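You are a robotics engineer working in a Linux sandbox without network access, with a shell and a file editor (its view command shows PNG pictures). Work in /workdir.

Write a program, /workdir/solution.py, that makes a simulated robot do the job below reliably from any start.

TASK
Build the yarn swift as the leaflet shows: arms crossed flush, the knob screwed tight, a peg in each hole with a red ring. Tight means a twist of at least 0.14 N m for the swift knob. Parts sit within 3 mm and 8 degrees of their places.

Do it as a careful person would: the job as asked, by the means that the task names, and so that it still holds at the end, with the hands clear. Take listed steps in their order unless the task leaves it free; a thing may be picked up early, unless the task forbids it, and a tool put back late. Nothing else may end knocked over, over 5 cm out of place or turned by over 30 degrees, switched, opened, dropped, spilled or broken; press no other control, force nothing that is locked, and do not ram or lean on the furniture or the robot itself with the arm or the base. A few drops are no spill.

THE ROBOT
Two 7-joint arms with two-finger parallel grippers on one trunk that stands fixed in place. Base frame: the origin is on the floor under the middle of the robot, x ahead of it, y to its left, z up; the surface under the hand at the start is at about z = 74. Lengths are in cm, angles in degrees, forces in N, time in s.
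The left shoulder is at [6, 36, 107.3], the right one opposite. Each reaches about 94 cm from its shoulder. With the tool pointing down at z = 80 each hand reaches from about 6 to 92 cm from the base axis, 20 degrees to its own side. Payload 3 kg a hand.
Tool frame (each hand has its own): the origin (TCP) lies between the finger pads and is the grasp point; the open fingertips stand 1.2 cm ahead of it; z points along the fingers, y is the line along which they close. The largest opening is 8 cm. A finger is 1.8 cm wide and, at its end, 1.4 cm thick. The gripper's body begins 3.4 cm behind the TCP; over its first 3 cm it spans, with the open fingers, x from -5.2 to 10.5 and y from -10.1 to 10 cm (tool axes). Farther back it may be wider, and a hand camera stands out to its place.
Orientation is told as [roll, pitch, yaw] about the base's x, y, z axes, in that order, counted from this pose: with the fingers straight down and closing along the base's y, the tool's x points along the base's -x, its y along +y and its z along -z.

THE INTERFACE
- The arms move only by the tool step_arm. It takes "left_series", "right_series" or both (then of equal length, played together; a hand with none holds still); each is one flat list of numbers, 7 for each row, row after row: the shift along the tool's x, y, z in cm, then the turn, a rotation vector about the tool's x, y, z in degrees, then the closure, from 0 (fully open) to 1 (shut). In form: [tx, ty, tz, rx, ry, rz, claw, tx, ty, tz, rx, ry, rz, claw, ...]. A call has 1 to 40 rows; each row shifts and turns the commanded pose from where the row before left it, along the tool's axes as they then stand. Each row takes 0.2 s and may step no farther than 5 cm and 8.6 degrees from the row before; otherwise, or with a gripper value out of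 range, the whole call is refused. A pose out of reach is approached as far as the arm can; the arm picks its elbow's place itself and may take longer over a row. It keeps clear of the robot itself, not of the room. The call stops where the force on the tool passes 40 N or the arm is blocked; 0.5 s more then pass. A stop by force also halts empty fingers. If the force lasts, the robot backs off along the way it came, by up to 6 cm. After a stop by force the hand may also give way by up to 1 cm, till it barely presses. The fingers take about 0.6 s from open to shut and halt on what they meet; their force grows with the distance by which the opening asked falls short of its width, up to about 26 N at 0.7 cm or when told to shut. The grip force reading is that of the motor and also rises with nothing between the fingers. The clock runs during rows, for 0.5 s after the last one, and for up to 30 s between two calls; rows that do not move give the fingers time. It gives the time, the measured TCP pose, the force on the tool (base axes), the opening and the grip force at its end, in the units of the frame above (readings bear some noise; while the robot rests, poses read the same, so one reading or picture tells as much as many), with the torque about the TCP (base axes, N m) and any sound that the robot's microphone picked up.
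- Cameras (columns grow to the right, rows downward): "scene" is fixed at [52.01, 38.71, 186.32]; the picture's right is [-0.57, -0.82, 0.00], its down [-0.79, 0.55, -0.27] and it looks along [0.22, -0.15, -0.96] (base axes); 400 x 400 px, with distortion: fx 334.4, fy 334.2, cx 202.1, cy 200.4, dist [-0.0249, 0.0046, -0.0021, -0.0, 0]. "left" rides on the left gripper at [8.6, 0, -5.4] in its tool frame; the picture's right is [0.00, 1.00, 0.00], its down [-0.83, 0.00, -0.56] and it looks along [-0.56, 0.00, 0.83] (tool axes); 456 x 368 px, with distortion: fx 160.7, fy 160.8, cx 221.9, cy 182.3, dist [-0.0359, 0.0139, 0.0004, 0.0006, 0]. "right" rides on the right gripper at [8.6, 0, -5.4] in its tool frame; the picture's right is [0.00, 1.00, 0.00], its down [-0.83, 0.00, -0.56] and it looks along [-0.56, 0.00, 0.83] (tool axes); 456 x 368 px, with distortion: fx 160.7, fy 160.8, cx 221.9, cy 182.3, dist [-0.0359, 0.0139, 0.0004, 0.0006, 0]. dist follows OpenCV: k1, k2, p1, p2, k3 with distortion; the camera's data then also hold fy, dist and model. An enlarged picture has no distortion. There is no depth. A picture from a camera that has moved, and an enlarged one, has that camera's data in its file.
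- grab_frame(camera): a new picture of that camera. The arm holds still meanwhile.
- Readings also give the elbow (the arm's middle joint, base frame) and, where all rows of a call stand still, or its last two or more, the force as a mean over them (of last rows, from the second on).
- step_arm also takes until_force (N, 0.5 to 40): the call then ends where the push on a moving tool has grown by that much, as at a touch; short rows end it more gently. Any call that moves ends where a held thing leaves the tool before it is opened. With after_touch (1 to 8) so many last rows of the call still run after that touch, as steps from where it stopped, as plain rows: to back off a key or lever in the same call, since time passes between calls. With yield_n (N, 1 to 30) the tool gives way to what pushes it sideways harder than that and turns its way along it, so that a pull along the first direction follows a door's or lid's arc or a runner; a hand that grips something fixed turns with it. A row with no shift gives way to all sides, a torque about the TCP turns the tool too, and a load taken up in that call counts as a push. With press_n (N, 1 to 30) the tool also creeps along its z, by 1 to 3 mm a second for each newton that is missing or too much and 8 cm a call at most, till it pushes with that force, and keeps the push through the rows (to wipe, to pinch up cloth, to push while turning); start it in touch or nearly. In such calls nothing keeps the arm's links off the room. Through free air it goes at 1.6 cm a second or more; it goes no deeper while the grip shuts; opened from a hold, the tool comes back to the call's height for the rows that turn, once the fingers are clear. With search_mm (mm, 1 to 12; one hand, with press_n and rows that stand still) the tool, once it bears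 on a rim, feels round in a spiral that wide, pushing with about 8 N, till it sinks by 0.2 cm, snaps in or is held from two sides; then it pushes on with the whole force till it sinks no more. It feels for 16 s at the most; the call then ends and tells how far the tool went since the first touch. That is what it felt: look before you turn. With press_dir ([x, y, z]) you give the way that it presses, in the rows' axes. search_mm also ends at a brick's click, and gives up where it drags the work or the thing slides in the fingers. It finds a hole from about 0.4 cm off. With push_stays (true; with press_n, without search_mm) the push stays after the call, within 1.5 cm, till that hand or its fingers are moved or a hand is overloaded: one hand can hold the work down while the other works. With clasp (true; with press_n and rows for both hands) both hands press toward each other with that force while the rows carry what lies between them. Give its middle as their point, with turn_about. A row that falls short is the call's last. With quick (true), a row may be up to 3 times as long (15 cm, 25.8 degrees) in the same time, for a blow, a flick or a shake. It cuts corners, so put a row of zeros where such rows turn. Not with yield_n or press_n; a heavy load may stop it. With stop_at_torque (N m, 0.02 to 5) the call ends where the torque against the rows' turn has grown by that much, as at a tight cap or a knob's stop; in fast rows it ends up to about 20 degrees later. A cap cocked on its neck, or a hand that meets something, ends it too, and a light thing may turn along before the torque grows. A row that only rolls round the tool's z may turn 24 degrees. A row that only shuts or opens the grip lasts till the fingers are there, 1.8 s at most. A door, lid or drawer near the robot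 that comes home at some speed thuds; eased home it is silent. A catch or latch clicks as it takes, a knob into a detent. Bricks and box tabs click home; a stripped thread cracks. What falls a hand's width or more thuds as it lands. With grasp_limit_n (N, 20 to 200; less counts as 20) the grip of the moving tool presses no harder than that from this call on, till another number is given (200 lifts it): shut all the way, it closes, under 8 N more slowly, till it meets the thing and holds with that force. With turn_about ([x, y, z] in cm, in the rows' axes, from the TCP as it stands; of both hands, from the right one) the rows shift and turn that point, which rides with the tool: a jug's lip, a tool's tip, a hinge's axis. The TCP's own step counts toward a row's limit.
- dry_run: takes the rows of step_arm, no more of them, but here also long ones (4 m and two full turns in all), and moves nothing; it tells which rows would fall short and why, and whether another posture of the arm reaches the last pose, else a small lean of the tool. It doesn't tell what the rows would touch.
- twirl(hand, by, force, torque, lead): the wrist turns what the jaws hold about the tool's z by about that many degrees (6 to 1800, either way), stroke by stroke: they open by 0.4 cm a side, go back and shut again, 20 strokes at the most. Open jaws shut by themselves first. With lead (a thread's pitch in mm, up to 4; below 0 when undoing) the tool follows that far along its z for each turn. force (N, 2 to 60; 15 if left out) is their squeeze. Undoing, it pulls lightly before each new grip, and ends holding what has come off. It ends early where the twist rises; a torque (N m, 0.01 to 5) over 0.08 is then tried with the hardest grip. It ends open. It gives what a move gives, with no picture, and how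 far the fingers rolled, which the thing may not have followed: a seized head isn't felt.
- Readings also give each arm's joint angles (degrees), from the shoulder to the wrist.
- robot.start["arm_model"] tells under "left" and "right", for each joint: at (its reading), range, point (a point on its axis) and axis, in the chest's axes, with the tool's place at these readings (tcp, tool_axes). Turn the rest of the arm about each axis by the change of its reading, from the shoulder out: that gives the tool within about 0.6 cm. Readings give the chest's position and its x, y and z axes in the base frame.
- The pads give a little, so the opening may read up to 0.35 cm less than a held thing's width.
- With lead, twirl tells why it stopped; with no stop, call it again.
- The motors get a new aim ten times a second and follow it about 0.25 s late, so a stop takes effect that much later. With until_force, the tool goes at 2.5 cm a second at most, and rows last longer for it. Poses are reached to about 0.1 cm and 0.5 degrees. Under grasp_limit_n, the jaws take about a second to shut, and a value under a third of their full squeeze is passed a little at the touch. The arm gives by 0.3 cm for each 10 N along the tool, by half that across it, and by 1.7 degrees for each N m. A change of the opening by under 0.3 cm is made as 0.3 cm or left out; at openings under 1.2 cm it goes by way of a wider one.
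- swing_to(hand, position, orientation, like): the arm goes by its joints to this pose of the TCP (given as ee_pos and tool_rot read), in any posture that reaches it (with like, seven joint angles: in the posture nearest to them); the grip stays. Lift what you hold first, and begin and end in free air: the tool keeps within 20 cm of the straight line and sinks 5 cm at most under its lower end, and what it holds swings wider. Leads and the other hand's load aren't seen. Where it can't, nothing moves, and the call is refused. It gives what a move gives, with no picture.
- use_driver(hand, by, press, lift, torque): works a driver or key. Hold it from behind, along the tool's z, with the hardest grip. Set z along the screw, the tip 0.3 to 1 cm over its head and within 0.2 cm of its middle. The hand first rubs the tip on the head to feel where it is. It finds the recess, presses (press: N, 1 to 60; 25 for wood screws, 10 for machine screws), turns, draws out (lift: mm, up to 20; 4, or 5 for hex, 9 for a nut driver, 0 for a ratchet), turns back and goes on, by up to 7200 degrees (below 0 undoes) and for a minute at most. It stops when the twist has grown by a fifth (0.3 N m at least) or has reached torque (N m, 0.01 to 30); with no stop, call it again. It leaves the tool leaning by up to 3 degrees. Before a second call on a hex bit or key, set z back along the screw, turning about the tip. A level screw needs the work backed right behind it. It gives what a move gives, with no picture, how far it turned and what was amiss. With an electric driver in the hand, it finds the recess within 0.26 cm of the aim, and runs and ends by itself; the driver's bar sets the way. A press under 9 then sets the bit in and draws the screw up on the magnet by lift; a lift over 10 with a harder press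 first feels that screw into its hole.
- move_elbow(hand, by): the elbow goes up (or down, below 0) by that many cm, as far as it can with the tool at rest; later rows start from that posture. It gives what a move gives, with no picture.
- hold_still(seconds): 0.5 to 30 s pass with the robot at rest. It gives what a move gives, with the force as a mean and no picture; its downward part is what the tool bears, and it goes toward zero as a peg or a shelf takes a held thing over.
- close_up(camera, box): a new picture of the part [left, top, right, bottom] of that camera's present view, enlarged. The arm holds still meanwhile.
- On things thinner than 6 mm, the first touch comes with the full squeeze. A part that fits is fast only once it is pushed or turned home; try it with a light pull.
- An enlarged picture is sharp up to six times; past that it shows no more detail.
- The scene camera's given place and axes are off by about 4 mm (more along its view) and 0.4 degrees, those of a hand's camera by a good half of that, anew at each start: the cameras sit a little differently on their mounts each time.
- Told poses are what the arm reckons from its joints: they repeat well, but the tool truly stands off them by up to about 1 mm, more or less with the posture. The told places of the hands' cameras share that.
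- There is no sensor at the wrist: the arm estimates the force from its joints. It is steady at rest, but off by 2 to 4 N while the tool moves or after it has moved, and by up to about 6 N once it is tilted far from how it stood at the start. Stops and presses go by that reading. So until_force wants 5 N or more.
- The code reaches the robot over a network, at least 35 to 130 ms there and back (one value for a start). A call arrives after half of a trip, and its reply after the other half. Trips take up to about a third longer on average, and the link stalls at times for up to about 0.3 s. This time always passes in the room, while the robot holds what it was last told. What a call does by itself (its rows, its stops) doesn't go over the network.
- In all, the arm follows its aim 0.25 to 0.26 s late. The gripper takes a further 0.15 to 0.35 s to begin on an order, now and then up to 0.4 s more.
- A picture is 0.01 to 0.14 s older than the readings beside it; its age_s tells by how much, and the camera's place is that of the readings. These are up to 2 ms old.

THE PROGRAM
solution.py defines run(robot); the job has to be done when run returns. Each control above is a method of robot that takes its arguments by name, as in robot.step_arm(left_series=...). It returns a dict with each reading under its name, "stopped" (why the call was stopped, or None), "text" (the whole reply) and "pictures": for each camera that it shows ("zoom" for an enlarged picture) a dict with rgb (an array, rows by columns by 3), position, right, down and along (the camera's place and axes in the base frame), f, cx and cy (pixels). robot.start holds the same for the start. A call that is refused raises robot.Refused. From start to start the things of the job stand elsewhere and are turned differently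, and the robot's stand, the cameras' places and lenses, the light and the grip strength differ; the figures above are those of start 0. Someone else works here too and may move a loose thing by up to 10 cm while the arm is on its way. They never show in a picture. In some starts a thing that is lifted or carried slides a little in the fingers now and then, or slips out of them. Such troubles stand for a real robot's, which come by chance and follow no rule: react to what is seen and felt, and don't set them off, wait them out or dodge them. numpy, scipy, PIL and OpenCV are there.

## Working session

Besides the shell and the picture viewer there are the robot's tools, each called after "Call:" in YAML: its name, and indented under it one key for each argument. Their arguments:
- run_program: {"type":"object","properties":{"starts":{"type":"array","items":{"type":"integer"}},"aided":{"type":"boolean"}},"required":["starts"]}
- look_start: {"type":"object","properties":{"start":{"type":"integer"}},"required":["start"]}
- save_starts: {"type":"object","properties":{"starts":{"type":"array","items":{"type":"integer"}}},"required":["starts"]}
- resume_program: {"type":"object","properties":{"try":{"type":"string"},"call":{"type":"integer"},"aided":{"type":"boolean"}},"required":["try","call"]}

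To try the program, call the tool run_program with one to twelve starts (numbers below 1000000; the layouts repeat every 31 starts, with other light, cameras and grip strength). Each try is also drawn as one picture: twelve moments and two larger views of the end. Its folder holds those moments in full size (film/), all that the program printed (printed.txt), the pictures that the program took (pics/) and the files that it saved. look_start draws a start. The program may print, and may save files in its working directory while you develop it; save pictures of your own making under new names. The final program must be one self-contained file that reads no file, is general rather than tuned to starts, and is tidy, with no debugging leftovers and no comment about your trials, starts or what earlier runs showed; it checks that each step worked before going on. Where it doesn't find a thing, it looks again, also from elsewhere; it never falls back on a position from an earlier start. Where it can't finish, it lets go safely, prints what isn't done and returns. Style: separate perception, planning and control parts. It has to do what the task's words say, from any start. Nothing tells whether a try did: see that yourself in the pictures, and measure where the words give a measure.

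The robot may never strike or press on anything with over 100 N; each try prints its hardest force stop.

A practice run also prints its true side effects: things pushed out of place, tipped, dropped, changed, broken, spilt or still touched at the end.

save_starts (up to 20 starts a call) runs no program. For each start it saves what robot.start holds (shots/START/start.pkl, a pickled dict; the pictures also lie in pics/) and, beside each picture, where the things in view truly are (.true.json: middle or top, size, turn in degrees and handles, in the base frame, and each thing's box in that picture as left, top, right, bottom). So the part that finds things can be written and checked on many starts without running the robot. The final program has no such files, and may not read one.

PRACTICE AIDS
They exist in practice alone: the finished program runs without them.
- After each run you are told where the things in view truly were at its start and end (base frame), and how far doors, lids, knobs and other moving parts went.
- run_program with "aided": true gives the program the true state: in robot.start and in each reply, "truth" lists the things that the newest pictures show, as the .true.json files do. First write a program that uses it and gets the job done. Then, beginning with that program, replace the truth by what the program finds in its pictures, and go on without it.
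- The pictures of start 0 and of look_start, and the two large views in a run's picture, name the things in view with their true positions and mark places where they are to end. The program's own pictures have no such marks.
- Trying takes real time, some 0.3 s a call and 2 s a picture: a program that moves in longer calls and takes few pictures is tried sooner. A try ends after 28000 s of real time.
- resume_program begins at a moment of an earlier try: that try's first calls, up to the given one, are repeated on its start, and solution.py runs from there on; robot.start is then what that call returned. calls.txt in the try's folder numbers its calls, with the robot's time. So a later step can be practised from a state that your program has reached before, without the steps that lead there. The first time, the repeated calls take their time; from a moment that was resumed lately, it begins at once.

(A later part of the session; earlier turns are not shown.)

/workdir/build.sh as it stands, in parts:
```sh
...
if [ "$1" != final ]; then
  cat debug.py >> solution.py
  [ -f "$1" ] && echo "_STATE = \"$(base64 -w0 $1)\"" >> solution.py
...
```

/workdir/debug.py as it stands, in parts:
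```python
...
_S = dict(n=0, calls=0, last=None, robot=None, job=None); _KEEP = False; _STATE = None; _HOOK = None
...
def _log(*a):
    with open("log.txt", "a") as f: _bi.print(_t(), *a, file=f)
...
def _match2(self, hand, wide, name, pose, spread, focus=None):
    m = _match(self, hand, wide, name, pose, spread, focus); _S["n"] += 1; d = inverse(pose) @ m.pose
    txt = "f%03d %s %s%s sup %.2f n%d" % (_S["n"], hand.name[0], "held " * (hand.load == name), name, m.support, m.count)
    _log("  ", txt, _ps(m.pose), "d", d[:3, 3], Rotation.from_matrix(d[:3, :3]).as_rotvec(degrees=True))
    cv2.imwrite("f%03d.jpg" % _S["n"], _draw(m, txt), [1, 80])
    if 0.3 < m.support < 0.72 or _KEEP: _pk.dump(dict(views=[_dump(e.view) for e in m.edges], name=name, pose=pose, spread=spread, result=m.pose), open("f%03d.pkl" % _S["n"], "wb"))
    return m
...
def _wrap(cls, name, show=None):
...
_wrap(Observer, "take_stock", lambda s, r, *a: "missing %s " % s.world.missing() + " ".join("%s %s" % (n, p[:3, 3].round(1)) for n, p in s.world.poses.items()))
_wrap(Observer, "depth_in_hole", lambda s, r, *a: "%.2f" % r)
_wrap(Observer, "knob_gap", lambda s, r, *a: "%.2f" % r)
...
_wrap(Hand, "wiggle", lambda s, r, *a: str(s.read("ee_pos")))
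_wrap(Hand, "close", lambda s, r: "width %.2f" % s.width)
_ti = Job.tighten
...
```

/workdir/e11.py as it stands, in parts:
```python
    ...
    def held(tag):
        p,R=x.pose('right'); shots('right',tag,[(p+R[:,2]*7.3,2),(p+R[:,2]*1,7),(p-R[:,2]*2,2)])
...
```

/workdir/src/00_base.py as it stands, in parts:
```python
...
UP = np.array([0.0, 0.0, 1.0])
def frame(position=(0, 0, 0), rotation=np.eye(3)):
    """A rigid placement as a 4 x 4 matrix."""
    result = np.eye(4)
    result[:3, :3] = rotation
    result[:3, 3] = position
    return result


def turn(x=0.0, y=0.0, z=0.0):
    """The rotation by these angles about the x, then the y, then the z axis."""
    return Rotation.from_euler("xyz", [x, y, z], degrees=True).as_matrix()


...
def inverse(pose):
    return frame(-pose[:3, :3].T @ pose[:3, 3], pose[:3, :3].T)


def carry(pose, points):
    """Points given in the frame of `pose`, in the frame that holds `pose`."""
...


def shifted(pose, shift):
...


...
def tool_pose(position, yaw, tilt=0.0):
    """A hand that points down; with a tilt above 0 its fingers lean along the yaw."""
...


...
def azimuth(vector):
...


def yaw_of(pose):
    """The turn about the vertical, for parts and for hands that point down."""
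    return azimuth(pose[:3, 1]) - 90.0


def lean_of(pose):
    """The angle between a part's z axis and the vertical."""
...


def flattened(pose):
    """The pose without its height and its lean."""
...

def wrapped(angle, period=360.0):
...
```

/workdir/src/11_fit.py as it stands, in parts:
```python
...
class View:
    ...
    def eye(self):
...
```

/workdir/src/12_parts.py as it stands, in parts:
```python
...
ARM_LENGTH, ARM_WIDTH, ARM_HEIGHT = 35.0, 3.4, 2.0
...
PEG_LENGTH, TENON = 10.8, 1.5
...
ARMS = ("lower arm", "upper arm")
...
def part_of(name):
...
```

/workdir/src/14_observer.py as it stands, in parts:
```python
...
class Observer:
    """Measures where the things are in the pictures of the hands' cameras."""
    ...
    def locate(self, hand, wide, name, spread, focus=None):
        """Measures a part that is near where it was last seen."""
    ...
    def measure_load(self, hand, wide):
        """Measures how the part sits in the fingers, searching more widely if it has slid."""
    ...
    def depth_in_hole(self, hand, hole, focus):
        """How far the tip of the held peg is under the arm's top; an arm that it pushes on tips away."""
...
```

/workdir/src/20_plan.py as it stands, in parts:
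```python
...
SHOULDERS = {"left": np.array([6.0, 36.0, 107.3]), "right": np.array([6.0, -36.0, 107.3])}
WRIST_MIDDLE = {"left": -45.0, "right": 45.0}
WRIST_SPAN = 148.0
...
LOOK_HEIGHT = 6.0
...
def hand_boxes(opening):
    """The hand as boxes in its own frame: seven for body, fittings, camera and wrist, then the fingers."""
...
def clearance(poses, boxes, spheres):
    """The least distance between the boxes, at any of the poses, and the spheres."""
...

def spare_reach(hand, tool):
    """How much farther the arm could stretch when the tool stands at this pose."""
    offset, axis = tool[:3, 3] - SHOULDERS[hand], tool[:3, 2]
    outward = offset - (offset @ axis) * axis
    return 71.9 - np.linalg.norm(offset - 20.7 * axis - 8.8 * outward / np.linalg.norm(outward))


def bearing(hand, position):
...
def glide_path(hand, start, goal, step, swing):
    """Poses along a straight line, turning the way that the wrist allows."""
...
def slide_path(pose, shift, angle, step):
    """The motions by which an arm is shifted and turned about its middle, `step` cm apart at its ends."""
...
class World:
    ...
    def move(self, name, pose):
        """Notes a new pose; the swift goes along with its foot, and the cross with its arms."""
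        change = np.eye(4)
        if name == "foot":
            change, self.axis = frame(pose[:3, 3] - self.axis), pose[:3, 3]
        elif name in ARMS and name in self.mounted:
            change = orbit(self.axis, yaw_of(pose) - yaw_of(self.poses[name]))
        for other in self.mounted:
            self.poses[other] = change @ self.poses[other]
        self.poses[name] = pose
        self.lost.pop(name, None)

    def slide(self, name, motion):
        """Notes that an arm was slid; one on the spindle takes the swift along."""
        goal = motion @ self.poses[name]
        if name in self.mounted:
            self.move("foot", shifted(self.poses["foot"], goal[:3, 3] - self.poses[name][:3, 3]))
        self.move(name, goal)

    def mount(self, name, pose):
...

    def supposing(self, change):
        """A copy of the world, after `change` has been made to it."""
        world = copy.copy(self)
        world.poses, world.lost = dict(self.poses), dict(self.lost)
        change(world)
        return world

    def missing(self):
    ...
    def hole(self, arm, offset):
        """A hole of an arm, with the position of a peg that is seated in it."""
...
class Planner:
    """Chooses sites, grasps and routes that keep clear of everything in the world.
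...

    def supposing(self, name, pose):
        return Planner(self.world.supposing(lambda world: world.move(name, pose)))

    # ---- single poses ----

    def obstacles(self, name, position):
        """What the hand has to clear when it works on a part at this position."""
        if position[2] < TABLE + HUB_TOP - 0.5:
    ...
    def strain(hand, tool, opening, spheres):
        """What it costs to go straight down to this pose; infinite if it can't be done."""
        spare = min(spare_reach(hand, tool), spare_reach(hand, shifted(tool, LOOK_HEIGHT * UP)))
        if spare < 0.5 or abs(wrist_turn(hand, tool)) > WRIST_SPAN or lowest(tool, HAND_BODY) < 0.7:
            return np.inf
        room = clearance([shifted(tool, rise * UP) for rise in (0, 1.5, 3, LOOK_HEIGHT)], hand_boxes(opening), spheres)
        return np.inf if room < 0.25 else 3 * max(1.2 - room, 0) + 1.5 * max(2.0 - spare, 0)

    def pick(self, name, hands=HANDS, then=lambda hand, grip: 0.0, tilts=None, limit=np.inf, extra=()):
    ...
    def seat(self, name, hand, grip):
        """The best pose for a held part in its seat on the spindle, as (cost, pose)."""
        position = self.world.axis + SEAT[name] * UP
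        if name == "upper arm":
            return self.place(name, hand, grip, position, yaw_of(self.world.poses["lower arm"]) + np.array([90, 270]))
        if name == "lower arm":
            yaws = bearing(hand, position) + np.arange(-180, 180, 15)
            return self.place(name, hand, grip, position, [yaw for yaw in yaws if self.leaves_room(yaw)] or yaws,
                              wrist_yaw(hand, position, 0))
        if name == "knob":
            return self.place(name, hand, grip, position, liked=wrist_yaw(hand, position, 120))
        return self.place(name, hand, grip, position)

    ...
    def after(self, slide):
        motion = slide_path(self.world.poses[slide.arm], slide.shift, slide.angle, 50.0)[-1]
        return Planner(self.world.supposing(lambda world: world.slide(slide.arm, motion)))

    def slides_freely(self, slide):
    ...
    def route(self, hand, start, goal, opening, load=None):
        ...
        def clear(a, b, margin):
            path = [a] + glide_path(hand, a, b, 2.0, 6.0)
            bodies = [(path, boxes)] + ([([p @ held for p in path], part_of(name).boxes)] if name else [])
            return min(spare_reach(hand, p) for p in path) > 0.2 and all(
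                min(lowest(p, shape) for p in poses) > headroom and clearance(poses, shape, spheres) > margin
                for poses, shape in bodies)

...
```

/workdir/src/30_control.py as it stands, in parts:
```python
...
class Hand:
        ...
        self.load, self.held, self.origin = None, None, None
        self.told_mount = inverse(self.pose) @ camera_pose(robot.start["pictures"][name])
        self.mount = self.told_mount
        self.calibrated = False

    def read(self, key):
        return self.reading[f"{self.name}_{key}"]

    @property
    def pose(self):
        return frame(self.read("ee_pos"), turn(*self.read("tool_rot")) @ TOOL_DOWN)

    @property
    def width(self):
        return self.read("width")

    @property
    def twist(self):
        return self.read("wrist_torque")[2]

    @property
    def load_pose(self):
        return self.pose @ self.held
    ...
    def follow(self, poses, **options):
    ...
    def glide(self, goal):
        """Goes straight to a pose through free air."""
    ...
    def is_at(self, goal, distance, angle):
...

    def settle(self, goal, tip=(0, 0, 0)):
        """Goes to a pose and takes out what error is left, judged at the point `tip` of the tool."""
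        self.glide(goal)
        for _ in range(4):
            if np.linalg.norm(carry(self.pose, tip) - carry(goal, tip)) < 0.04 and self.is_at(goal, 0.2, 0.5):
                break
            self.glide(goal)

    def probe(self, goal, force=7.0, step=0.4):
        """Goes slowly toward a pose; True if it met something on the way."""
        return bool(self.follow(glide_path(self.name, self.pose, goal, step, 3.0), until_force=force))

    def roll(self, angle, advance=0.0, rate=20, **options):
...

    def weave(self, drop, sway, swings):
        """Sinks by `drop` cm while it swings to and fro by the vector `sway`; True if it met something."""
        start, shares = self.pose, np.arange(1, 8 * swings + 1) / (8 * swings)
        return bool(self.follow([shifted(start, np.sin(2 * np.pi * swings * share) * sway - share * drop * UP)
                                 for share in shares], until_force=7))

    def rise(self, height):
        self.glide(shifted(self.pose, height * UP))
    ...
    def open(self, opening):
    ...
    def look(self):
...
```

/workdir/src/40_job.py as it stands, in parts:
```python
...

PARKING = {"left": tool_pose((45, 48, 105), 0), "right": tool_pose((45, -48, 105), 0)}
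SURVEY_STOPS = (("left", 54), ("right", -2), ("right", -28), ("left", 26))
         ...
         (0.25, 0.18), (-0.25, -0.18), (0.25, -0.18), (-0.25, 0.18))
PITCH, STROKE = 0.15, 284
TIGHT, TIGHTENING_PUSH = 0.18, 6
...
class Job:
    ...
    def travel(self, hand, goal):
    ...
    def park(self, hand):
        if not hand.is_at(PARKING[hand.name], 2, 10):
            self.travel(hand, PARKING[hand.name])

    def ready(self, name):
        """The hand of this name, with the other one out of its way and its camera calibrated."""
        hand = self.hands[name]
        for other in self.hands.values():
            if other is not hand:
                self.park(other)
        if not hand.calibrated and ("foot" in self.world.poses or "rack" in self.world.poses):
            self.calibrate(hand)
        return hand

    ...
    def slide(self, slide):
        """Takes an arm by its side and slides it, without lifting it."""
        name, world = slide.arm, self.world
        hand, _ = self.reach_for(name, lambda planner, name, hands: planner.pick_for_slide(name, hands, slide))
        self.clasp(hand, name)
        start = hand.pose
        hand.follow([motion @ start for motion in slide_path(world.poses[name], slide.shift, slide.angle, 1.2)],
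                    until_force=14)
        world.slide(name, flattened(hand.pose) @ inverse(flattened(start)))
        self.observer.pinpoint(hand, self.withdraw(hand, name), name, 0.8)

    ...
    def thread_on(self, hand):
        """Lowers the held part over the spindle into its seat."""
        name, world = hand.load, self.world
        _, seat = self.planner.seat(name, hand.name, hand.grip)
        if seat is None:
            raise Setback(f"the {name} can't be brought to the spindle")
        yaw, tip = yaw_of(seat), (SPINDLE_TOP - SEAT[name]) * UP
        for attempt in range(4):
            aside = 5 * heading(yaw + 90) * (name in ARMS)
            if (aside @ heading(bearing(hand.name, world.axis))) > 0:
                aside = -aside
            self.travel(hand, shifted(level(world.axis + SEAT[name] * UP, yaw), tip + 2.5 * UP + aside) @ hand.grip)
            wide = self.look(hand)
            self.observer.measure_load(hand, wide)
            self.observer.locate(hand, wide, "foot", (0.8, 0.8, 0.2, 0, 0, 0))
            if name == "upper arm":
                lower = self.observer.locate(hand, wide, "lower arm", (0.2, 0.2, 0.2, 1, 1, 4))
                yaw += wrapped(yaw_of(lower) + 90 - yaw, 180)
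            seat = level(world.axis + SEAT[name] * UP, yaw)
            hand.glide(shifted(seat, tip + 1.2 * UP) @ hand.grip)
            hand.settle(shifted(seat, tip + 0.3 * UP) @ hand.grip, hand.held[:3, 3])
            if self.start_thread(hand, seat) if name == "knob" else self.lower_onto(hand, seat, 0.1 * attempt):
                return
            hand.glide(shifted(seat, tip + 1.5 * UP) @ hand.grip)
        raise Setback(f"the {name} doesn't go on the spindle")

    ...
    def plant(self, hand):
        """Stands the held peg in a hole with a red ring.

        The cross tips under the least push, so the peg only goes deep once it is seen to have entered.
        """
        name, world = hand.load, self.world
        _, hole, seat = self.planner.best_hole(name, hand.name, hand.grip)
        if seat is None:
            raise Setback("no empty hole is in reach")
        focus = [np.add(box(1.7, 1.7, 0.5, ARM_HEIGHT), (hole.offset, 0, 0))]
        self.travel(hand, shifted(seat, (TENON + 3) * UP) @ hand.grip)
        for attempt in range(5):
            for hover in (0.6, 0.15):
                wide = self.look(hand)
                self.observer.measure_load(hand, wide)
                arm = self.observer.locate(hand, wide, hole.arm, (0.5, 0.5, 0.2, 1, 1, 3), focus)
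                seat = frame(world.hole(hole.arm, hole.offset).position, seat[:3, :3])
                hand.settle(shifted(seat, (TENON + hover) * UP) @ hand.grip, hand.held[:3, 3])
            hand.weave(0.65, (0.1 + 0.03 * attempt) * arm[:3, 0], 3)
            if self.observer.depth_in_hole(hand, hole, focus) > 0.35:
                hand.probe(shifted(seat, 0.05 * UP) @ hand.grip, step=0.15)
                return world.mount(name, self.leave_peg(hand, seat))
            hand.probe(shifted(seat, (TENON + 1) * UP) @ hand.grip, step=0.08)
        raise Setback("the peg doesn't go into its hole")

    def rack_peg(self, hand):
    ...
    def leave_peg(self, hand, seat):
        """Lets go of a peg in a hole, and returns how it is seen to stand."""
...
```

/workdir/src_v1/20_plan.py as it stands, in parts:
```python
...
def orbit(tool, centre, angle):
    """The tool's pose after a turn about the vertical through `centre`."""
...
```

View /tmp/m1.png

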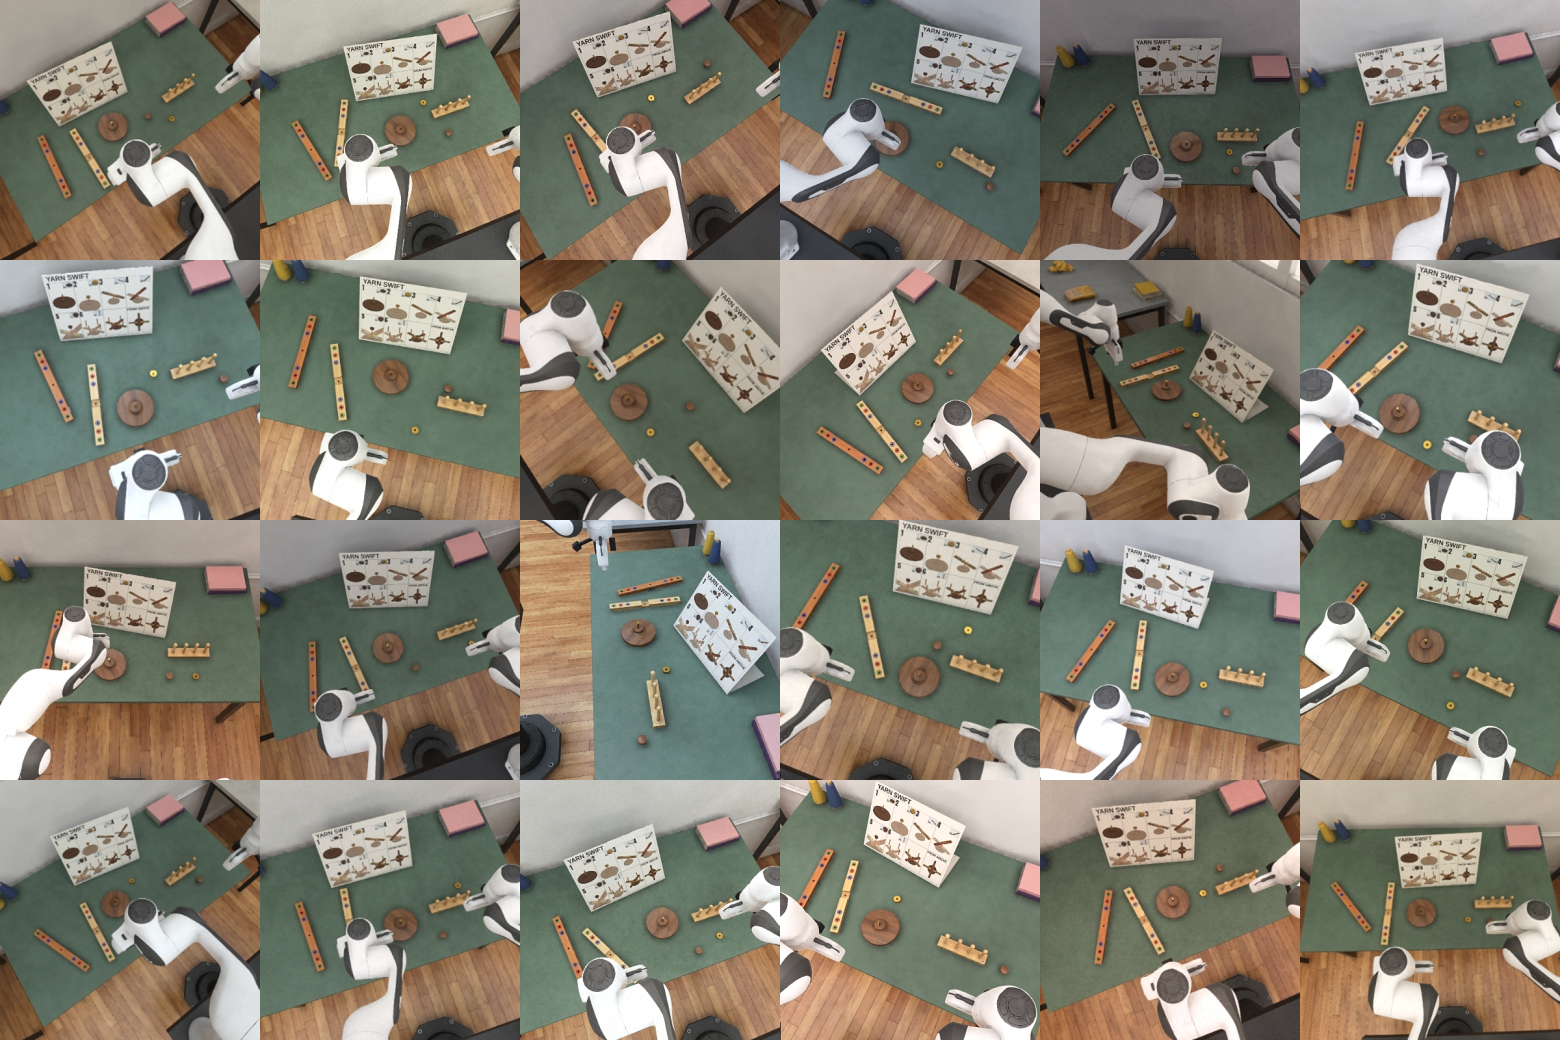

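```bash
cd /workdir && cp -r src src_v2 && python3 - <<'EOF'
import re
def sub(path, old, new, count=1):
    s = open(path).read()
    assert s.count(old) >= 1, (path, old)
    if count == 1: assert s.count(old) == 1, (path, old, s.count(old))
    open(path, "w").write(s.replace(old, new))
C, J, P, O = "src/30_control.py", "src/40_job.py", "src/20_plan.py", "src/14_observer.py"
sub(C, '''    def settle(self, goal, tip=(0, 0, 0)):
        """Goes to a pose and takes out what error is left, judged at the point `tip` of the tool."""
        self.glide(goal)
        for _ in range(4):
            if np.linalg.norm(carry(self.pose, tip) - carry(goal, tip)) < 0.04 and self.is_at(goal, 0.2, 0.5):
                break
            self.glide(goal)

    def probe(self, goal, force=7.0, step=0.4):
        """Goes slowly toward a pose; True if it met something on the way."""
        return bool(self.follow(glide_path(self.name, self.pose, goal, step, 3.0), until_force=force))
''', '''    def aligned(self, goal):
        """The present pose, shifted so that the load, or else the TCP, comes to where it would be at the goal."""
        tip = self.held[:3, 3] if self.load else np.zeros(3)
        return shifted(self.pose, carry(goal, tip) - carry(self.pose, tip))

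    def settle(self, goal):
        """Goes exactly to a pose.  The arm leaves out very small orders, so it comes from a little above."""
        above = shifted(goal, 0.35 * UP)
        if not self.is_at(above, 0.15, 1.0):
            self.glide(above)
        self.glide(self.aligned(goal))

    def probe(self, goal, force=7.0, step=0.4):
        """Goes slowly toward a pose, without turning; True if it met something on the way."""
        return bool(self.follow(glide_path(self.name, self.pose, self.aligned(goal), step, 3.0), until_force=force))
''')
sub(C, '''    def weave(self, drop, sway, swings):
        """Sinks by `drop` cm while it swings to and fro by the vector `sway`; True if it met something."""
        start, shares = self.pose, np.arange(1, 8 * swings + 1) / (8 * swings)
        return bool(self.follow([shifted(start, np.sin(2 * np.pi * swings * share) * sway - share * drop * UP)
                                 for share in shares], until_force=7))

''', '''    def square_up(self):
        """Brings the elbow back to the top, with the tool where it is."""
        position = self.read("ee_pos")
        self.reading = self.robot.swing_to(hand=self.name, position=position, orientation=self.read("tool_rot"),
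                                           like=[float(bearing(self.name, position)), 12, 0, 110, 0, 58, 0])

''')
sub(C, '''    @property
    def load_pose(self):''', '''    @property
    def swivel(self):
        """How far the upper arm has turned about itself; with many moves it drifts toward the joint's limit."""
        return abs(self.read("joint angles")[2])

    @property
    def load_pose(self):''')
sub(J, '''PARKING = {"left": tool_pose((45, 48, 105), 0), "right": tool_pose((45, -48, 105), 0)}''',
 '''PARKING = {"left": tool_pose((56, 70, 102), 34), "right": tool_pose((60, -58, 102), -22)}''')
sub(J, '''            self.travel(hand, PARKING[hand.name])
''', '''            self.travel(hand, PARKING[hand.name])
        if hand.swivel > 20:
            hand.square_up()
''')
sub(J, '''            if other is not hand:
                self.park(other)''', '''            if other is not hand or hand.swivel > 55:
                self.park(other)''')
s = open(J).read().replace(", hand.held[:3, 3])", ")"); open(J, "w").write(s)
sub(J, '''            self.observer.locate(hand, wide, "foot", (0.8, 0.8, 0.2, 0, 0, 0))
            if name == "upper arm":
                lower = self.observer.locate(hand, wide, "lower arm", (0.2, 0.2, 0.2, 1, 1, 4))
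                yaw += wrapped(yaw_of(lower) + 90 - yaw, 180)
''', '''            if name == "upper arm":
                lower = self.observer.locate(hand, wide, "lower arm", (0.8, 0.8, 0.2, 1, 1, 4))
                yaw += wrapped(yaw_of(lower) + 90 - yaw, 180)
            self.observer.locate(hand, wide, "foot", (0.8, 0.8, 0.2, 0, 0, 0))
''')
sub(J, "world.slide(name, flattened(hand.pose) @ inverse(flattened(start)))", "world.move(name, flattened(hand.pose) @ inverse(flattened(start)) @ world.poses[name])")
sub(P, '''        change = np.eye(4)
        if name == "foot":
            change, self.axis = frame(pose[:3, 3] - self.axis), pose[:3, 3]
        elif name in ARMS and name in self.mounted:
            change = orbit(self.axis, yaw_of(pose) - yaw_of(self.poses[name]))
        for other in self.mounted:
            self.poses[other] = change @ self.poses[other]
        self.poses[name] = pose
        self.lost.pop(name, None)

    def slide(self, name, motion):
        """Notes that an arm was slid; one on the spindle takes the swift along."""
        goal = motion @ self.poses[name]
        if name in self.mounted:
            self.move("foot", shifted(self.poses["foot"], goal[:3, 3] - self.poses[name][:3, 3]))
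        self.move(name, goal)
''', '''        change = np.eye(4)
        if name == "foot":
            change = frame(pose[:3, 3] - self.axis)
        elif name in ARMS and name in self.mounted:
            change = flattened(pose) @ inverse(flattened(self.poses[name]))
        for other in self.poses.keys() & {"foot", *self.mounted}:
            self.poses[other] = change @ self.poses[other]
        self.axis, self.poses[name] = carry(change, self.axis), pose
        self.lost.pop(name, None)
''')
sub(P, '"""Notes a new pose; the swift goes along with its foot, and the cross with its arms."""', '"""Notes a new pose; the whole swift goes along with its foot, and with an arm that is on it."""')
sub(P, '''        motion = slide_path(self.world.poses[slide.arm], slide.shift, slide.angle, 50.0)[-1]
        return Planner(self.world.supposing(lambda world: world.slide(slide.arm, motion)))
''', '''        pose = self.world.poses[slide.arm]
        return self.supposing(slide.arm, shifted(orbit(pose[:3, 3], slide.angle) @ pose, slide.shift))
''')
sub(P, '''    def supposing(self, change):
        """A copy of the world, after `change` has been made to it."""
        world = copy.copy(self)
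        world.poses, world.lost = dict(self.poses), dict(self.lost)
        change(world)
        return world
''', '''    def supposing(self, name, pose):
        """A copy of the world in which a thing has moved to this pose."""
        world = copy.copy(self)
        world.poses, world.lost = dict(self.poses), dict(self.lost)
        world.move(name, pose)
        return world
''')
sub(P, "return Planner(self.world.supposing(lambda world: world.move(name, pose)))", "return Planner(self.world.supposing(name, pose))")
sub(P, '''def spare_reach(hand, tool):
    """How much farther the arm could stretch when the tool stands at this pose."""
    offset, axis = tool[:3, 3] - SHOULDERS[hand], tool[:3, 2]
    outward = offset - (offset @ axis) * axis
    return 71.9 - np.linalg.norm(offset - 20.7 * axis - 8.8 * outward / np.linalg.norm(outward))
''', '''def wrist_offset(hand, tool):
    """Where the wrist is, seen from the shoulder, when the tool stands at this pose."""
    offset, axis = tool[:3, 3] - SHOULDERS[hand], tool[:3, 2]
    outward = offset - (offset @ axis) * axis
    return offset - 20.7 * axis - 8.8 * outward / np.linalg.norm(outward)


def spare_reach(hand, tool):
    """How much farther the arm could stretch."""
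    return UPPER_ARM + FOREARM - np.linalg.norm(wrist_offset(hand, tool))


def forearm_pose(hand, tool):
    """A frame in the wrist whose x axis points away from the elbow."""
    wrist = wrist_offset(hand, tool)
    distance = np.linalg.norm(wrist)
    bend = np.arccos(min((FOREARM ** 2 - UPPER_ARM ** 2 + distance ** 2) / (2 * FOREARM * distance), 1.0))
    return frame(SHOULDERS[hand] + wrist, turn(0.0, np.degrees(bend - np.arcsin(wrist[2] / distance)), azimuth(wrist)))
''')
sub(P, '''WRIST_MIDDLE = {''', '''UPPER_ARM, FOREARM = 32.6, 39.3
FOREARM_BOXES = np.array([[(-22, -10.5, -5.3), (3.5, 10.5, 5.3)]])
WRIST_MIDDLE = {''')
sub(P, '''        room = clearance([shifted(tool, rise * UP) for rise in (0, 1.5, 3, LOOK_HEIGHT)], hand_boxes(opening), spheres)
''', '''        room = clearance([shifted(tool, rise * UP) for rise in (0, 1.5, 3, LOOK_HEIGHT)], hand_boxes(opening), spheres)
        room = min(room, clearance([forearm_pose(hand, tool)], FOREARM_BOXES, spheres))
''')
sub(P, '''            bodies = [(path, boxes)] + ([([p @ held for p in path], part_of(name).boxes)] if name else [])
''', '''            bodies = [(path, boxes), ([forearm_pose(hand, p) for p in path], FOREARM_BOXES)]
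            if name:
                bodies.append(([p @ held for p in path], part_of(name).boxes))
''')
sub(J, '''        self.travel(hand, shifted(seat, (TENON + 3) * UP) @ hand.grip)
        for attempt in range(5):
            for hover in (0.6, 0.15):
                wide = self.look(hand)
                self.observer.measure_load(hand, wide)
                arm = self.observer.locate(hand, wide, hole.arm, (0.5, 0.5, 0.2, 1, 1, 3), focus)
                seat = frame(world.hole(hole.arm, hole.offset).position, seat[:3, :3])
                hand.settle(shifted(seat, (TENON + hover) * UP) @ hand.grip)
            hand.weave(0.65, (0.1 + 0.03 * attempt) * arm[:3, 0], 3)
            if self.observer.depth_in_hole(hand, hole, focus) > 0.35:
                hand.probe(shifted(seat, 0.05 * UP) @ hand.grip, step=0.15)
                return world.mount(name, self.leave_peg(hand, seat))
            hand.probe(shifted(seat, (TENON + 1) * UP) @ hand.grip, step=0.08)
''', '''        self.travel(hand, shifted(seat, (TENON + 3) * UP) @ hand.grip)
        for outward, aside in AIMS:
            for hover in (0.55, 0.15):
                wide = self.look(hand)
                self.observer.measure_load(hand, wide)
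                arm = self.observer.locate(hand, wide, hole.arm, (0.5, 0.5, 0.2, 1, 1, 3), focus)
                aim = (hole.offset + outward * np.sign(hole.offset), aside, ARM_HEIGHT - TENON)
                seat = frame(carry(arm, aim), seat[:3, :3])
                hand.settle(shifted(seat, (TENON + hover) * UP) @ hand.grip)
            hand.probe(shifted(seat, (TENON - 0.5) * UP) @ hand.grip, step=0.1)
            if self.observer.depth_in_hole(hand, hole, focus) > 0.35:
                hand.probe(shifted(seat, 0.05 * UP) @ hand.grip, step=0.15)
                return world.mount(name, self.leave_peg(hand, seat))
            hand.probe(shifted(seat, (TENON + 1) * UP) @ hand.grip, step=0.08)
''')
sub(J, '''PITCH, STROKE''', '''# The same for a hole of the cross: outward along its arm, and across it.
AIMS = ((0.02, 0), (0.04, 0.12), (0.04, -0.12), (0.09, 0), (-0.04, 0))
PITCH, STROKE''')
s = open("debug.py").read()
s = s.replace('''_wrap(Observer, "depth_in_hole", lambda s, r, *a: "%.2f" % r)''', '''_dh = Observer.depth_in_hole
def _dh2(self, hand, hole, focus):
    r = _dh(self, hand, hole, focus); m = _S["m"]; tip = hand.load_pose[:3, 3]; tx, ty = hand.pose[:3, 0], hand.pose[:3, 1]
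    a = tip - carry(self.world.poses[hole.arm], (hole.offset, 0, ARM_HEIGHT)); b = tip - carry(m.pose, (hole.offset, 0, ARM_HEIGHT))
    out = m.pose[:3, 0] * np.sign(hole.offset)
    _log("   -> depth_in_hole %s r%.1f out.y %+.1f | aimed x %.2f y %.2f z %.2f | seen x %.2f y %.2f | dlean %.1f dyaw %.1f" % (hand.name, abs(hole.offset), out @ ty, a @ tx, a @ ty, a[2], b @ tx, b @ ty, lean_of(inverse(self.world.poses[hole.arm]) @ m.pose), wrapped(yaw_of(m.pose) - yaw_of(self.world.poses[hole.arm]))), "%.2f" % r); return r
Observer.depth_in_hole = _dh2''')
s = s.replace('''_S["n"] += 1; d = inverse(pose) @ m.pose''', '''_S["n"] += 1; _S["m"] = m; d = inverse(pose) @ m.pose''')
s = s.replace('''_wrap(Hand, "close"''', '''_wrap(Hand, "square_up", lambda s, r, *a: s.name)
_wrap(Hand, "close"''')
open("debug.py", "w").write(s)
EOF
grep -n "\.slide(\|settle(\|probe(" src/*.py t11.py | cut -c1-170; ./build.sh; cat t11.py | head -90
```

```text
src/30_control.py:93:    def settle(self, goal):
src/30_control.py:100:    def probe(self, goal, force=7.0, step=0.4):
src/40_job.py:98:                return self.slide(slide)
src/40_job.py:102:        return self.slide(slide) if slide else self.rake_out(name)
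src/40_job.py:263:        hand.settle(above)
src/40_job.py:265:        if hand.probe(goal, step=0.5) and hand.pose[2, 3] > goal[2, 3] + 0.25:
src/40_job.py:269:        hand.settle(shifted(goal, (middle_of(name, pose) - before) * [1, 1, 0]))
src/40_job.py:314:        hand.settle(shifted(pose, 1.0 * UP) @ hand.grip)
src/40_job.py:315:        if hand.probe(pose @ hand.grip, step=0.3) and hand.load_pose[2, 3] > pose[2, 3] + 0.7:
src/40_job.py:339:            hand.probe(shifted(hand.pose, -lowest(hand.load_pose, part_of(hand.load).boxes) * UP))
src/40_job.py:384:        hand.settle(shifted(start, 3 * UP) @ hand.grip)
src/40_job.py:385:        if not hand.probe(start @ hand.grip):
src/40_job.py:386:            hand.probe(shifted(start, push.shift) @ hand.grip, step=0.3)
src/40_job.py:415:            hand.settle(shifted(seat, tip + 0.3 * UP) @ hand.grip)
src/40_job.py:425:        if hand.probe(entered, step=0.15):
src/40_job.py:431:            if not hand.probe(goal, step=0.25) or hand.pose[2, 3] < goal[2, 3] + 0.25:
src/40_job.py:445:        hand.probe(shifted(seat, (top - 0.3 - seat[2, 3]) * UP) @ hand.grip, force=5, step=0.1)
src/40_job.py:485:            hand.settle(level(knob[:3, 3] + 3 * UP, yaw - 120) @ grip)
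src/40_job.py:486:            hand.probe(level(knob[:3, 3], yaw - 120) @ grip)
src/40_job.py:494:        hand.settle(level(knob[:3, 3], yaw) @ grip)
src/40_job.py:537:                hand.settle(shifted(seat, (TENON + hover) * UP) @ hand.grip)
src/40_job.py:538:            hand.probe(shifted(seat, (TENON - 0.5) * UP) @ hand.grip, step=0.1)
src/40_job.py:540:                hand.probe(shifted(seat, 0.05 * UP) @ hand.grip, step=0.15)
src/40_job.py:542:            hand.probe(shifted(seat, (TENON + 1) * UP) @ hand.grip, step=0.08)
src/40_job.py:560:            hand.settle(shifted(aim, (TENON + 0.4) * UP) @ hand.grip)
src/40_job.py:561:            if not hand.probe(shifted(aim, 0.6 * UP) @ hand.grip, force=6, step=0.15):
src/40_job.py:562:                hand.probe(shifted(aim, 0.05 * UP) @ hand.grip, step=0.2)
t11.py:33:        s.say('SLIDE %s %s %.0f'%(sl.arm[:3],sl.shift[:2].round(),sl.angle)); s.world.slide(sl.arm,slide_path(s.world.poses[sl.arm],sl.shift,sl.angle,50.)[-1])
2508 solution.py
from t6 import *
import time
class FakeHand:
    def __init__(s,n): s.name=n; s.load=None; s.closure=0
    @property
    def grip(s): return inverse(s.held)
class Fake(Job):
    def __init__(s,dd):
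        s.world=World(); s.world.__dict__.update(copy.deepcopy(dd)); s.world.redness={a:np.array([0,1.,0]) for a in ARMS}
        s.planner=Planner(s.world); s.hands={n:FakeHand(n) for n in HANDS}; s.tight=False; s.in_doubt=False; s.o=[]; s.t=time.time()
    def say(s,x): s.o.append(x+('(%.0fs)'%(time.time()-s.t) if time.time()-s.t>3 else '')); s.t=time.time()
    def fetch(s,name,purpose):
        g=purpose(s.planner,name,HANDS); h=s.hands[g.hand]; h.load=name; h.origin=s.world.take(name); h.held=inverse(g.grip); h.pose=g.pose@g.grip
        s.say('%s:%s t%.0f c%.1f'%(name[:5],g.hand[0],np.degrees(np.arctan2(g.grip[0,2],-g.grip[2,2])),g.cost)); return h
    def carry_to(s,h,pose,up):
        if pose is None: raise Setback('no place')
        r=s.planner.route(h.name,shifted(h.pose,2.5*UP),shifted(pose,up*UP)@h.grip,3,(h.load,h.held))
        if r is None: s.say('NOROUTE!!!')
        h.pose=pose@h.grip
    def lay_at(s,h,pose):
        s.carry_to(h,pose,3)
        if lean_of(pose)>1 and lean_of(pose)<24: pose=level(np.r_[pose[:2,3],TABLE])
        s.say('LAY %s l%.0f'%(middle_of(h.load,pose)[:2].round(),lean_of(pose))); s.world.move(h.load,pose); h.load=None
    def thread_on(s,h):
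        _,p=s.planner.seat(h.load,h.name,h.grip); s.carry_to(h,p,SPINDLE_TOP-SEAT[h.load]+2.5); s.world.mount(h.load,p); h.load=None
    def screw_down(s): s.tight=True
    def plant(s,h):
        _,hole,p=s.planner.best_hole(h.load,h.name,h.grip); s.carry_to(h,p,4.5); s.world.mount(h.load,p); h.load=None
    def rack_peg(s,h):
        _,p=s.planner.rack_place(h.load,h.name,h.grip); s.carry_to(h,p,4); s.world.move(h.load,p); s.say('RACKED'); h.load=None
    def inspect(s,name=None): pass
    def slide(s,sl):
        s.say('SLIDE %s %s %.0f'%(sl.arm[:3],sl.shift[:2].round(),sl.angle)); s.world.slide(sl.arm,slide_path(s.world.poses[sl.arm],sl.shift,sl.angle,50.)[-1])
    def push(s,h,name,exits):
        p=s.planner.push(name,exits,h.load,h.name,h.grip)
        if p.start is None: s.say('NOPUSH'); return False
        s.say('PUSH %s l%.0f'%(p.shift[:2].round(),lean_of(p.start))); s.carry_to(h,p.start,4); h.pose=shifted(h.pose,p.shift+2*UP)
        q=shifted(s.world.poses[name],0.85*p.shift); s.world.move(name,q)
        m=middle_of(name,q)
        if gap(m,s.world.axis)>BASE_RADIUS and lowest(q,part_of(name).boxes)>1: s.world.move(name,shifted(q,-BASE_TOP*UP+2*(m-s.world.axis)*[1,1,0]/8))
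        return True
    def go(s,n=24):
        try:
            for i in range(n):
                if s.advance(): return True
            s.say('LOOP!!!')
        except Setback as e: s.say('SETBACK!!! %s'%e)
        return False
if __name__=='__main__':
  for k,dd in enumerate(pickle.load(open('worlds.pkl','rb'))):
    if len(sys.argv)>1 and str(k) not in sys.argv[1:]: continue
    t=time.time(); J=Fake(dd); J.go(); print(k,' | '.join(J.o),'%.0fs'%(time.time()-t),flush=True)
```

```bash
cd /workdir && sed -i 's/s.world.slide(sl.arm,slide_path(s.world.poses\[sl.arm\],sl.shift,sl.angle,50.)\[-1\])/s.world.move(sl.arm,slide_path(s.world.poses[sl.arm],sl.shift,sl.angle,50.)[-1]@s.world.poses[sl.arm])/' t11.py && (python3 t11.py $(seq 0 15) > /tmp/a.txt & python3 t11.py $(seq 16 30) > /tmp/b.txt; wait); cat /tmp/a.txt /tmp/b.txt | sed 's/ c[0-9.]*//g; s/peg [0-9]/p/g; s/\. /,/g; s/ | / /g; s/  */ /g' | cut -c1-260
```

```text
0 foot:l t0 LAY [66,11.] l0 knob:l t0 LAY [81,28.] l0 ring:l t0 lower:l t0 upper:l t4 knob:l t0 p:r t0 SLIDE low [0,0.] -75 p:r t0 SLIDE low [0,0.] -90 p:r t0 SLIDE low [0,0.] -90 p:r t8 9s
1 ring:r t8 lower:l t0 upper:l t0 knob:r t0 p:r t0 p:r t0 p:r t4 SLIDE upp [0,0.] -90 p:r t0 4s
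2 foot:l t0 LAY [61, 5.] l0 ring:r t0 lower:l t0 upper:l t0 knob:r t0 p:r t0 SLIDE low [0,0.] -75 p:r t0 SLIDE low [0,0.] -90 p:r t0 SLIDE low [0,0.] -90 p:r t0 9s
3 foot:l t0 LAY [66, 7.] l0 ring:l t0 lower:l t0 upper:l t0 knob:r t0 p:r t0 SLIDE low [0,0.] -75 p:r t0 SLIDE low [0,0.] -90 p:r t0 SLIDE low [0,0.] -90 p:r t0 8s
4 foot:l t0 LAY [62,11.] l0 p:r t0(22s) PUSH [-1, 5.] l15(10s) PUSH [-1, 5.] l15(8s) RACKED ring:l t20 lower:l t0 upper:l t0 knob:r t0 p:r t0 SLIDE low [0,0.] -75 p:r t0 SLIDE low [0,0.] -90 p:r t0 SLIDE low [0,0.] -90 p:r t0 47s
5 foot:r t10 LAY [62, 6.] l0 ring:r t0 lower:l t0 upper:l t0 knob:r t0 p:r t0 SLIDE low [0,0.] -75 p:r t0 SLIDE low [0,0.] -90 p:r t0 SLIDE low [0,0.] -90 p:r t0 9s
6 foot:l t0 LAY [66,13.] l0 ring:r t0 lower:l t0 upper:l t12 knob:r t0 p:r t0 SLIDE low [0,0.] -75 p:r t0 SLIDE low [0,0.] -90 p:r t0 SLIDE low [0,0.] -90 p:r t4 8s
7 foot:l t0 LAY [61, 8.] l0 ring:r t0 lower:l t0 upper:l t0 knob:r t0 p:r t0 SLIDE low [0,0.] -75 p:r t0 SLIDE low [0,0.] -90 p:r t0 SLIDE low [0,0.] -90 p:r t0 7s
8 foot:l t0 LAY [64, 1.] l0 knob:r t20 LAY [ 66,-22.] l0 ring:r t0 lower:l t0 upper:l t0 knob:r t0 p:r t0 p:r t0 SLIDE low [0,0.] -75 p:r t0 p:r t0 7s
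9 ring:l t12 lower:l t0 upper:l t0 knob:r t0 p:r t0 SLIDE low [0,0.] -90 p:r t0 SLIDE low [0,0.] -90 p:r t0 SLIDE low [0,0.] -90 p:r t0 5s
10 foot:l t0 LAY [64, 1.] l0 p:r t0(9s) PUSH [-4, 0.] l30 RACKED knob:r t8 LAY [ 81,-45.] l0 ring:r t24 lower:l t8 upper:l t0 knob:r t0 p:r t0 p:r t0 SLIDE low [0,0.] -75 p:r t0 p:r t0 18s
11 foot:l t0 LAY [61, 5.] l0 ring:r t0 SLIDE low [-5, 0.] 0 lower:l t0 upper:l t0 knob:r t0 p:r t0 SLIDE low [0,0.] -75 p:r t0 SLIDE low [0,0.] -90 p:r t0 SLIDE low [0,0.] -90 p:r t0 6s
12 foot:r t0 LAY [66,-3.] l0 ring:r t0 lower:l t12 upper:l t0 knob:r t0 p:r t0 p:r t0 SLIDE low [0,0.] -75 p:r t0 SLIDE low [0,0.] 165 p:r t0 5s
13 foot:l t25 LAY [62,16.] l0 ring:r t4 lower:l t0 upper:l t0 knob:r t0 p:r t0 SLIDE low [0,0.] -75 p:r t0 SLIDE low [0,0.] -90 p:r t0 SLIDE low [0,0.] -90 p:r t0 7s
14 foot:l t0 LAY [66, 0.] l0 ring:r t16 lower:l t0 upper:l t16 knob:r t0 p:r t0 SLIDE low [0,0.] -75 p:r t0 SLIDE low [0,0.] -90 p:r t0 SLIDE low [0,0.] -90 p:r t0 6s
15 foot:l t0 LAY [59,20.] l0 p:r t0(28s) PUSH [-1, 5.] l15(8s) PUSH [0,4.] l15(4s) RACKED knob:l t12 LAY [66,-2.] l0 ring:l t0 lower:l t0 upper:l t8 knob:r t0 p:r t0 SLIDE low [0,0.] -75 p:r t0 SLIDE low [0,0.] -90 p:r t0 p:l t4 48s
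16 knob:l t28 LAY [66,-8.] l0 ring:l t0 lower:l t0 upper:l t0 knob:l t0 p:r t0 SLIDE low [0,0.] -90 p:r t0 SLIDE low [0,0.] -90 p:r t0 SLIDE low [0,0.] -90 p:r t0 9s
17 foot:l t0 LAY [63, 2.] l0 ring:l t0 lower:l t0 upper:l t0 SLIDE low [0,0.] 45 knob:r t0 p:r t0 SLIDE low [0,0.] 45 p:r t0 p:r t0 SLIDE low [0,0.] 90 p:r t0 7s
18 foot:l t0 LAY [61,27.] l0 ring:l t0 lower:l t0 upper:l t4 knob:l t0 p:r t12(4s) SLIDE low [0,0.] 60 p:r t0 SLIDE low [0,0.] 90(3s) p:r t0 SLIDE low [0,0.] 90 p:r t0 13s
19 ring:l t0 lower:l t0 upper:l t0 knob:r t0 p:r t0 SLIDE low [0,0.] -90 p:r t0 SLIDE low [0,0.] -90 p:r t0 SLIDE low [0,0.] -90 p:r t0 6s
20 foot:l t0 LAY [62,10.] l0 knob:l t0 LAY [ 64,-12.] l0 ring:r t0 lower:l t0 upper:l t0 knob:r t0 p:r t0 SLIDE low [0,0.] -75 p:r t0 SLIDE low [0,0.] -90 p:r t0 SLIDE low [0,0.] -90 p:r t0 11s
21 foot:l t0 LAY [61, 5.] l0 ring:r t16 lower:l t0 upper:l t0 knob:r t0 p:r t0 SLIDE low [0,0.] -75 p:r t0 SLIDE low [0,0.] -90 p:r t0 SLIDE low [0,0.] -90 p:r t0 7s
22 foot:l t0 LAY [61, 4.] l0 p:r t0(25s) PUSH [-5,-1.] l30(10s) PUSH [-1,-4.] l15(10s) RACKED knob:r t12 LAY [ 66,-18.] l0 ring:r t-12 lower:l t0 upper:l t0 knob:r t0 p:r t0 p:r t8 SLIDE low [0,0.] 105 p:r t0 SLIDE low [0,0.] 90 p:r t0 54s
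23 foot:l t0 LAY [66,10.] l0 ring:r t0 lower:l t0 upper:l t0 knob:r t0 p:r t0 SLIDE low [0,0.] -75 p:r t0 SLIDE low [0,0.] -90 p:r t0 SLIDE low [0,0.] -90 p:r t4 6s
24 foot:l t10 LAY [66, 5.] l0 knob:r t4 LAY [ 71,-18.] l0 ring:r t0 lower:l t0 upper:l t0 knob:r t0 p:r t0 SLIDE low [0,0.] -75 p:r t0 SLIDE low [0,0.] -90 p:r t0 SLIDE low [0,0.] -90 p:r t0 8s
25 foot:l t0 LAY [61,15.] l0 ring:l t28 lower:l t0 upper:l t0 knob:r t0 p:r t0 SLIDE low [0,0.] -75 p:r t0 SLIDE low [0,0.] -90 p:r t0 p:l t8 6s
26 foot:l t0 LAY [62,13.] l0 ring:r t0 lower:l t0 upper:l t0 knob:r t0 p:r t0 SLIDE low [0,0.] -75 p:r t0 SLIDE low [0,0.] -90 p:r t0 SLIDE low [0,0.] -90 p:r t0 7s
27 foot:l t0 LAY [61,12.] l0 knob:r t0 LAY [ 58,-20.] l0 ring:r t0 lower:l t0 upper:l t0 knob:r t0 p:r t0 p:l t8 SLIDE low [0,0.] 90 p:r t0 SLIDE low [0,0.] 90 p:r t0 8s
28 foot:l t0 LAY [62,11.] l0 ring:l t12 lower:l t0 upper:l t0 knob:r t0 p:r t0 SLIDE low [0,0.] -75 p:r t0 SLIDE low [0,0.] -90 p:r t0 SLIDE low [0,0.] -90 p:r t0 6s
29 foot:l t0 LAY [62,15.] l0 p:r t-4(41s) PUSH [-2, 4.] l15(9s) PUSH [-1,-5.] l15(9s) PUSH [0,5.] l15(10s) PUSH [-1, 5.] l15(9s) PUSH [-1, 4.] l15 RACKED knob:l t8 LAY [81,25.] l0 ring:l t0 lower:l t0 upper:l t0 knob:l t0 p:r t0 SLIDE low [0,0.] -75 p:r t0 SLI
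30 foot:l t5 LAY [61,11.] l0 ring:r t0 lower:l t0 upper:l t0 knob:r t0 p:r t0 SLIDE low [0,0.] -75 p:r t0 SLIDE low [0,0.] -90 p:r t0 SLIDE low [0,0.] -90 p:r t0 7s
```

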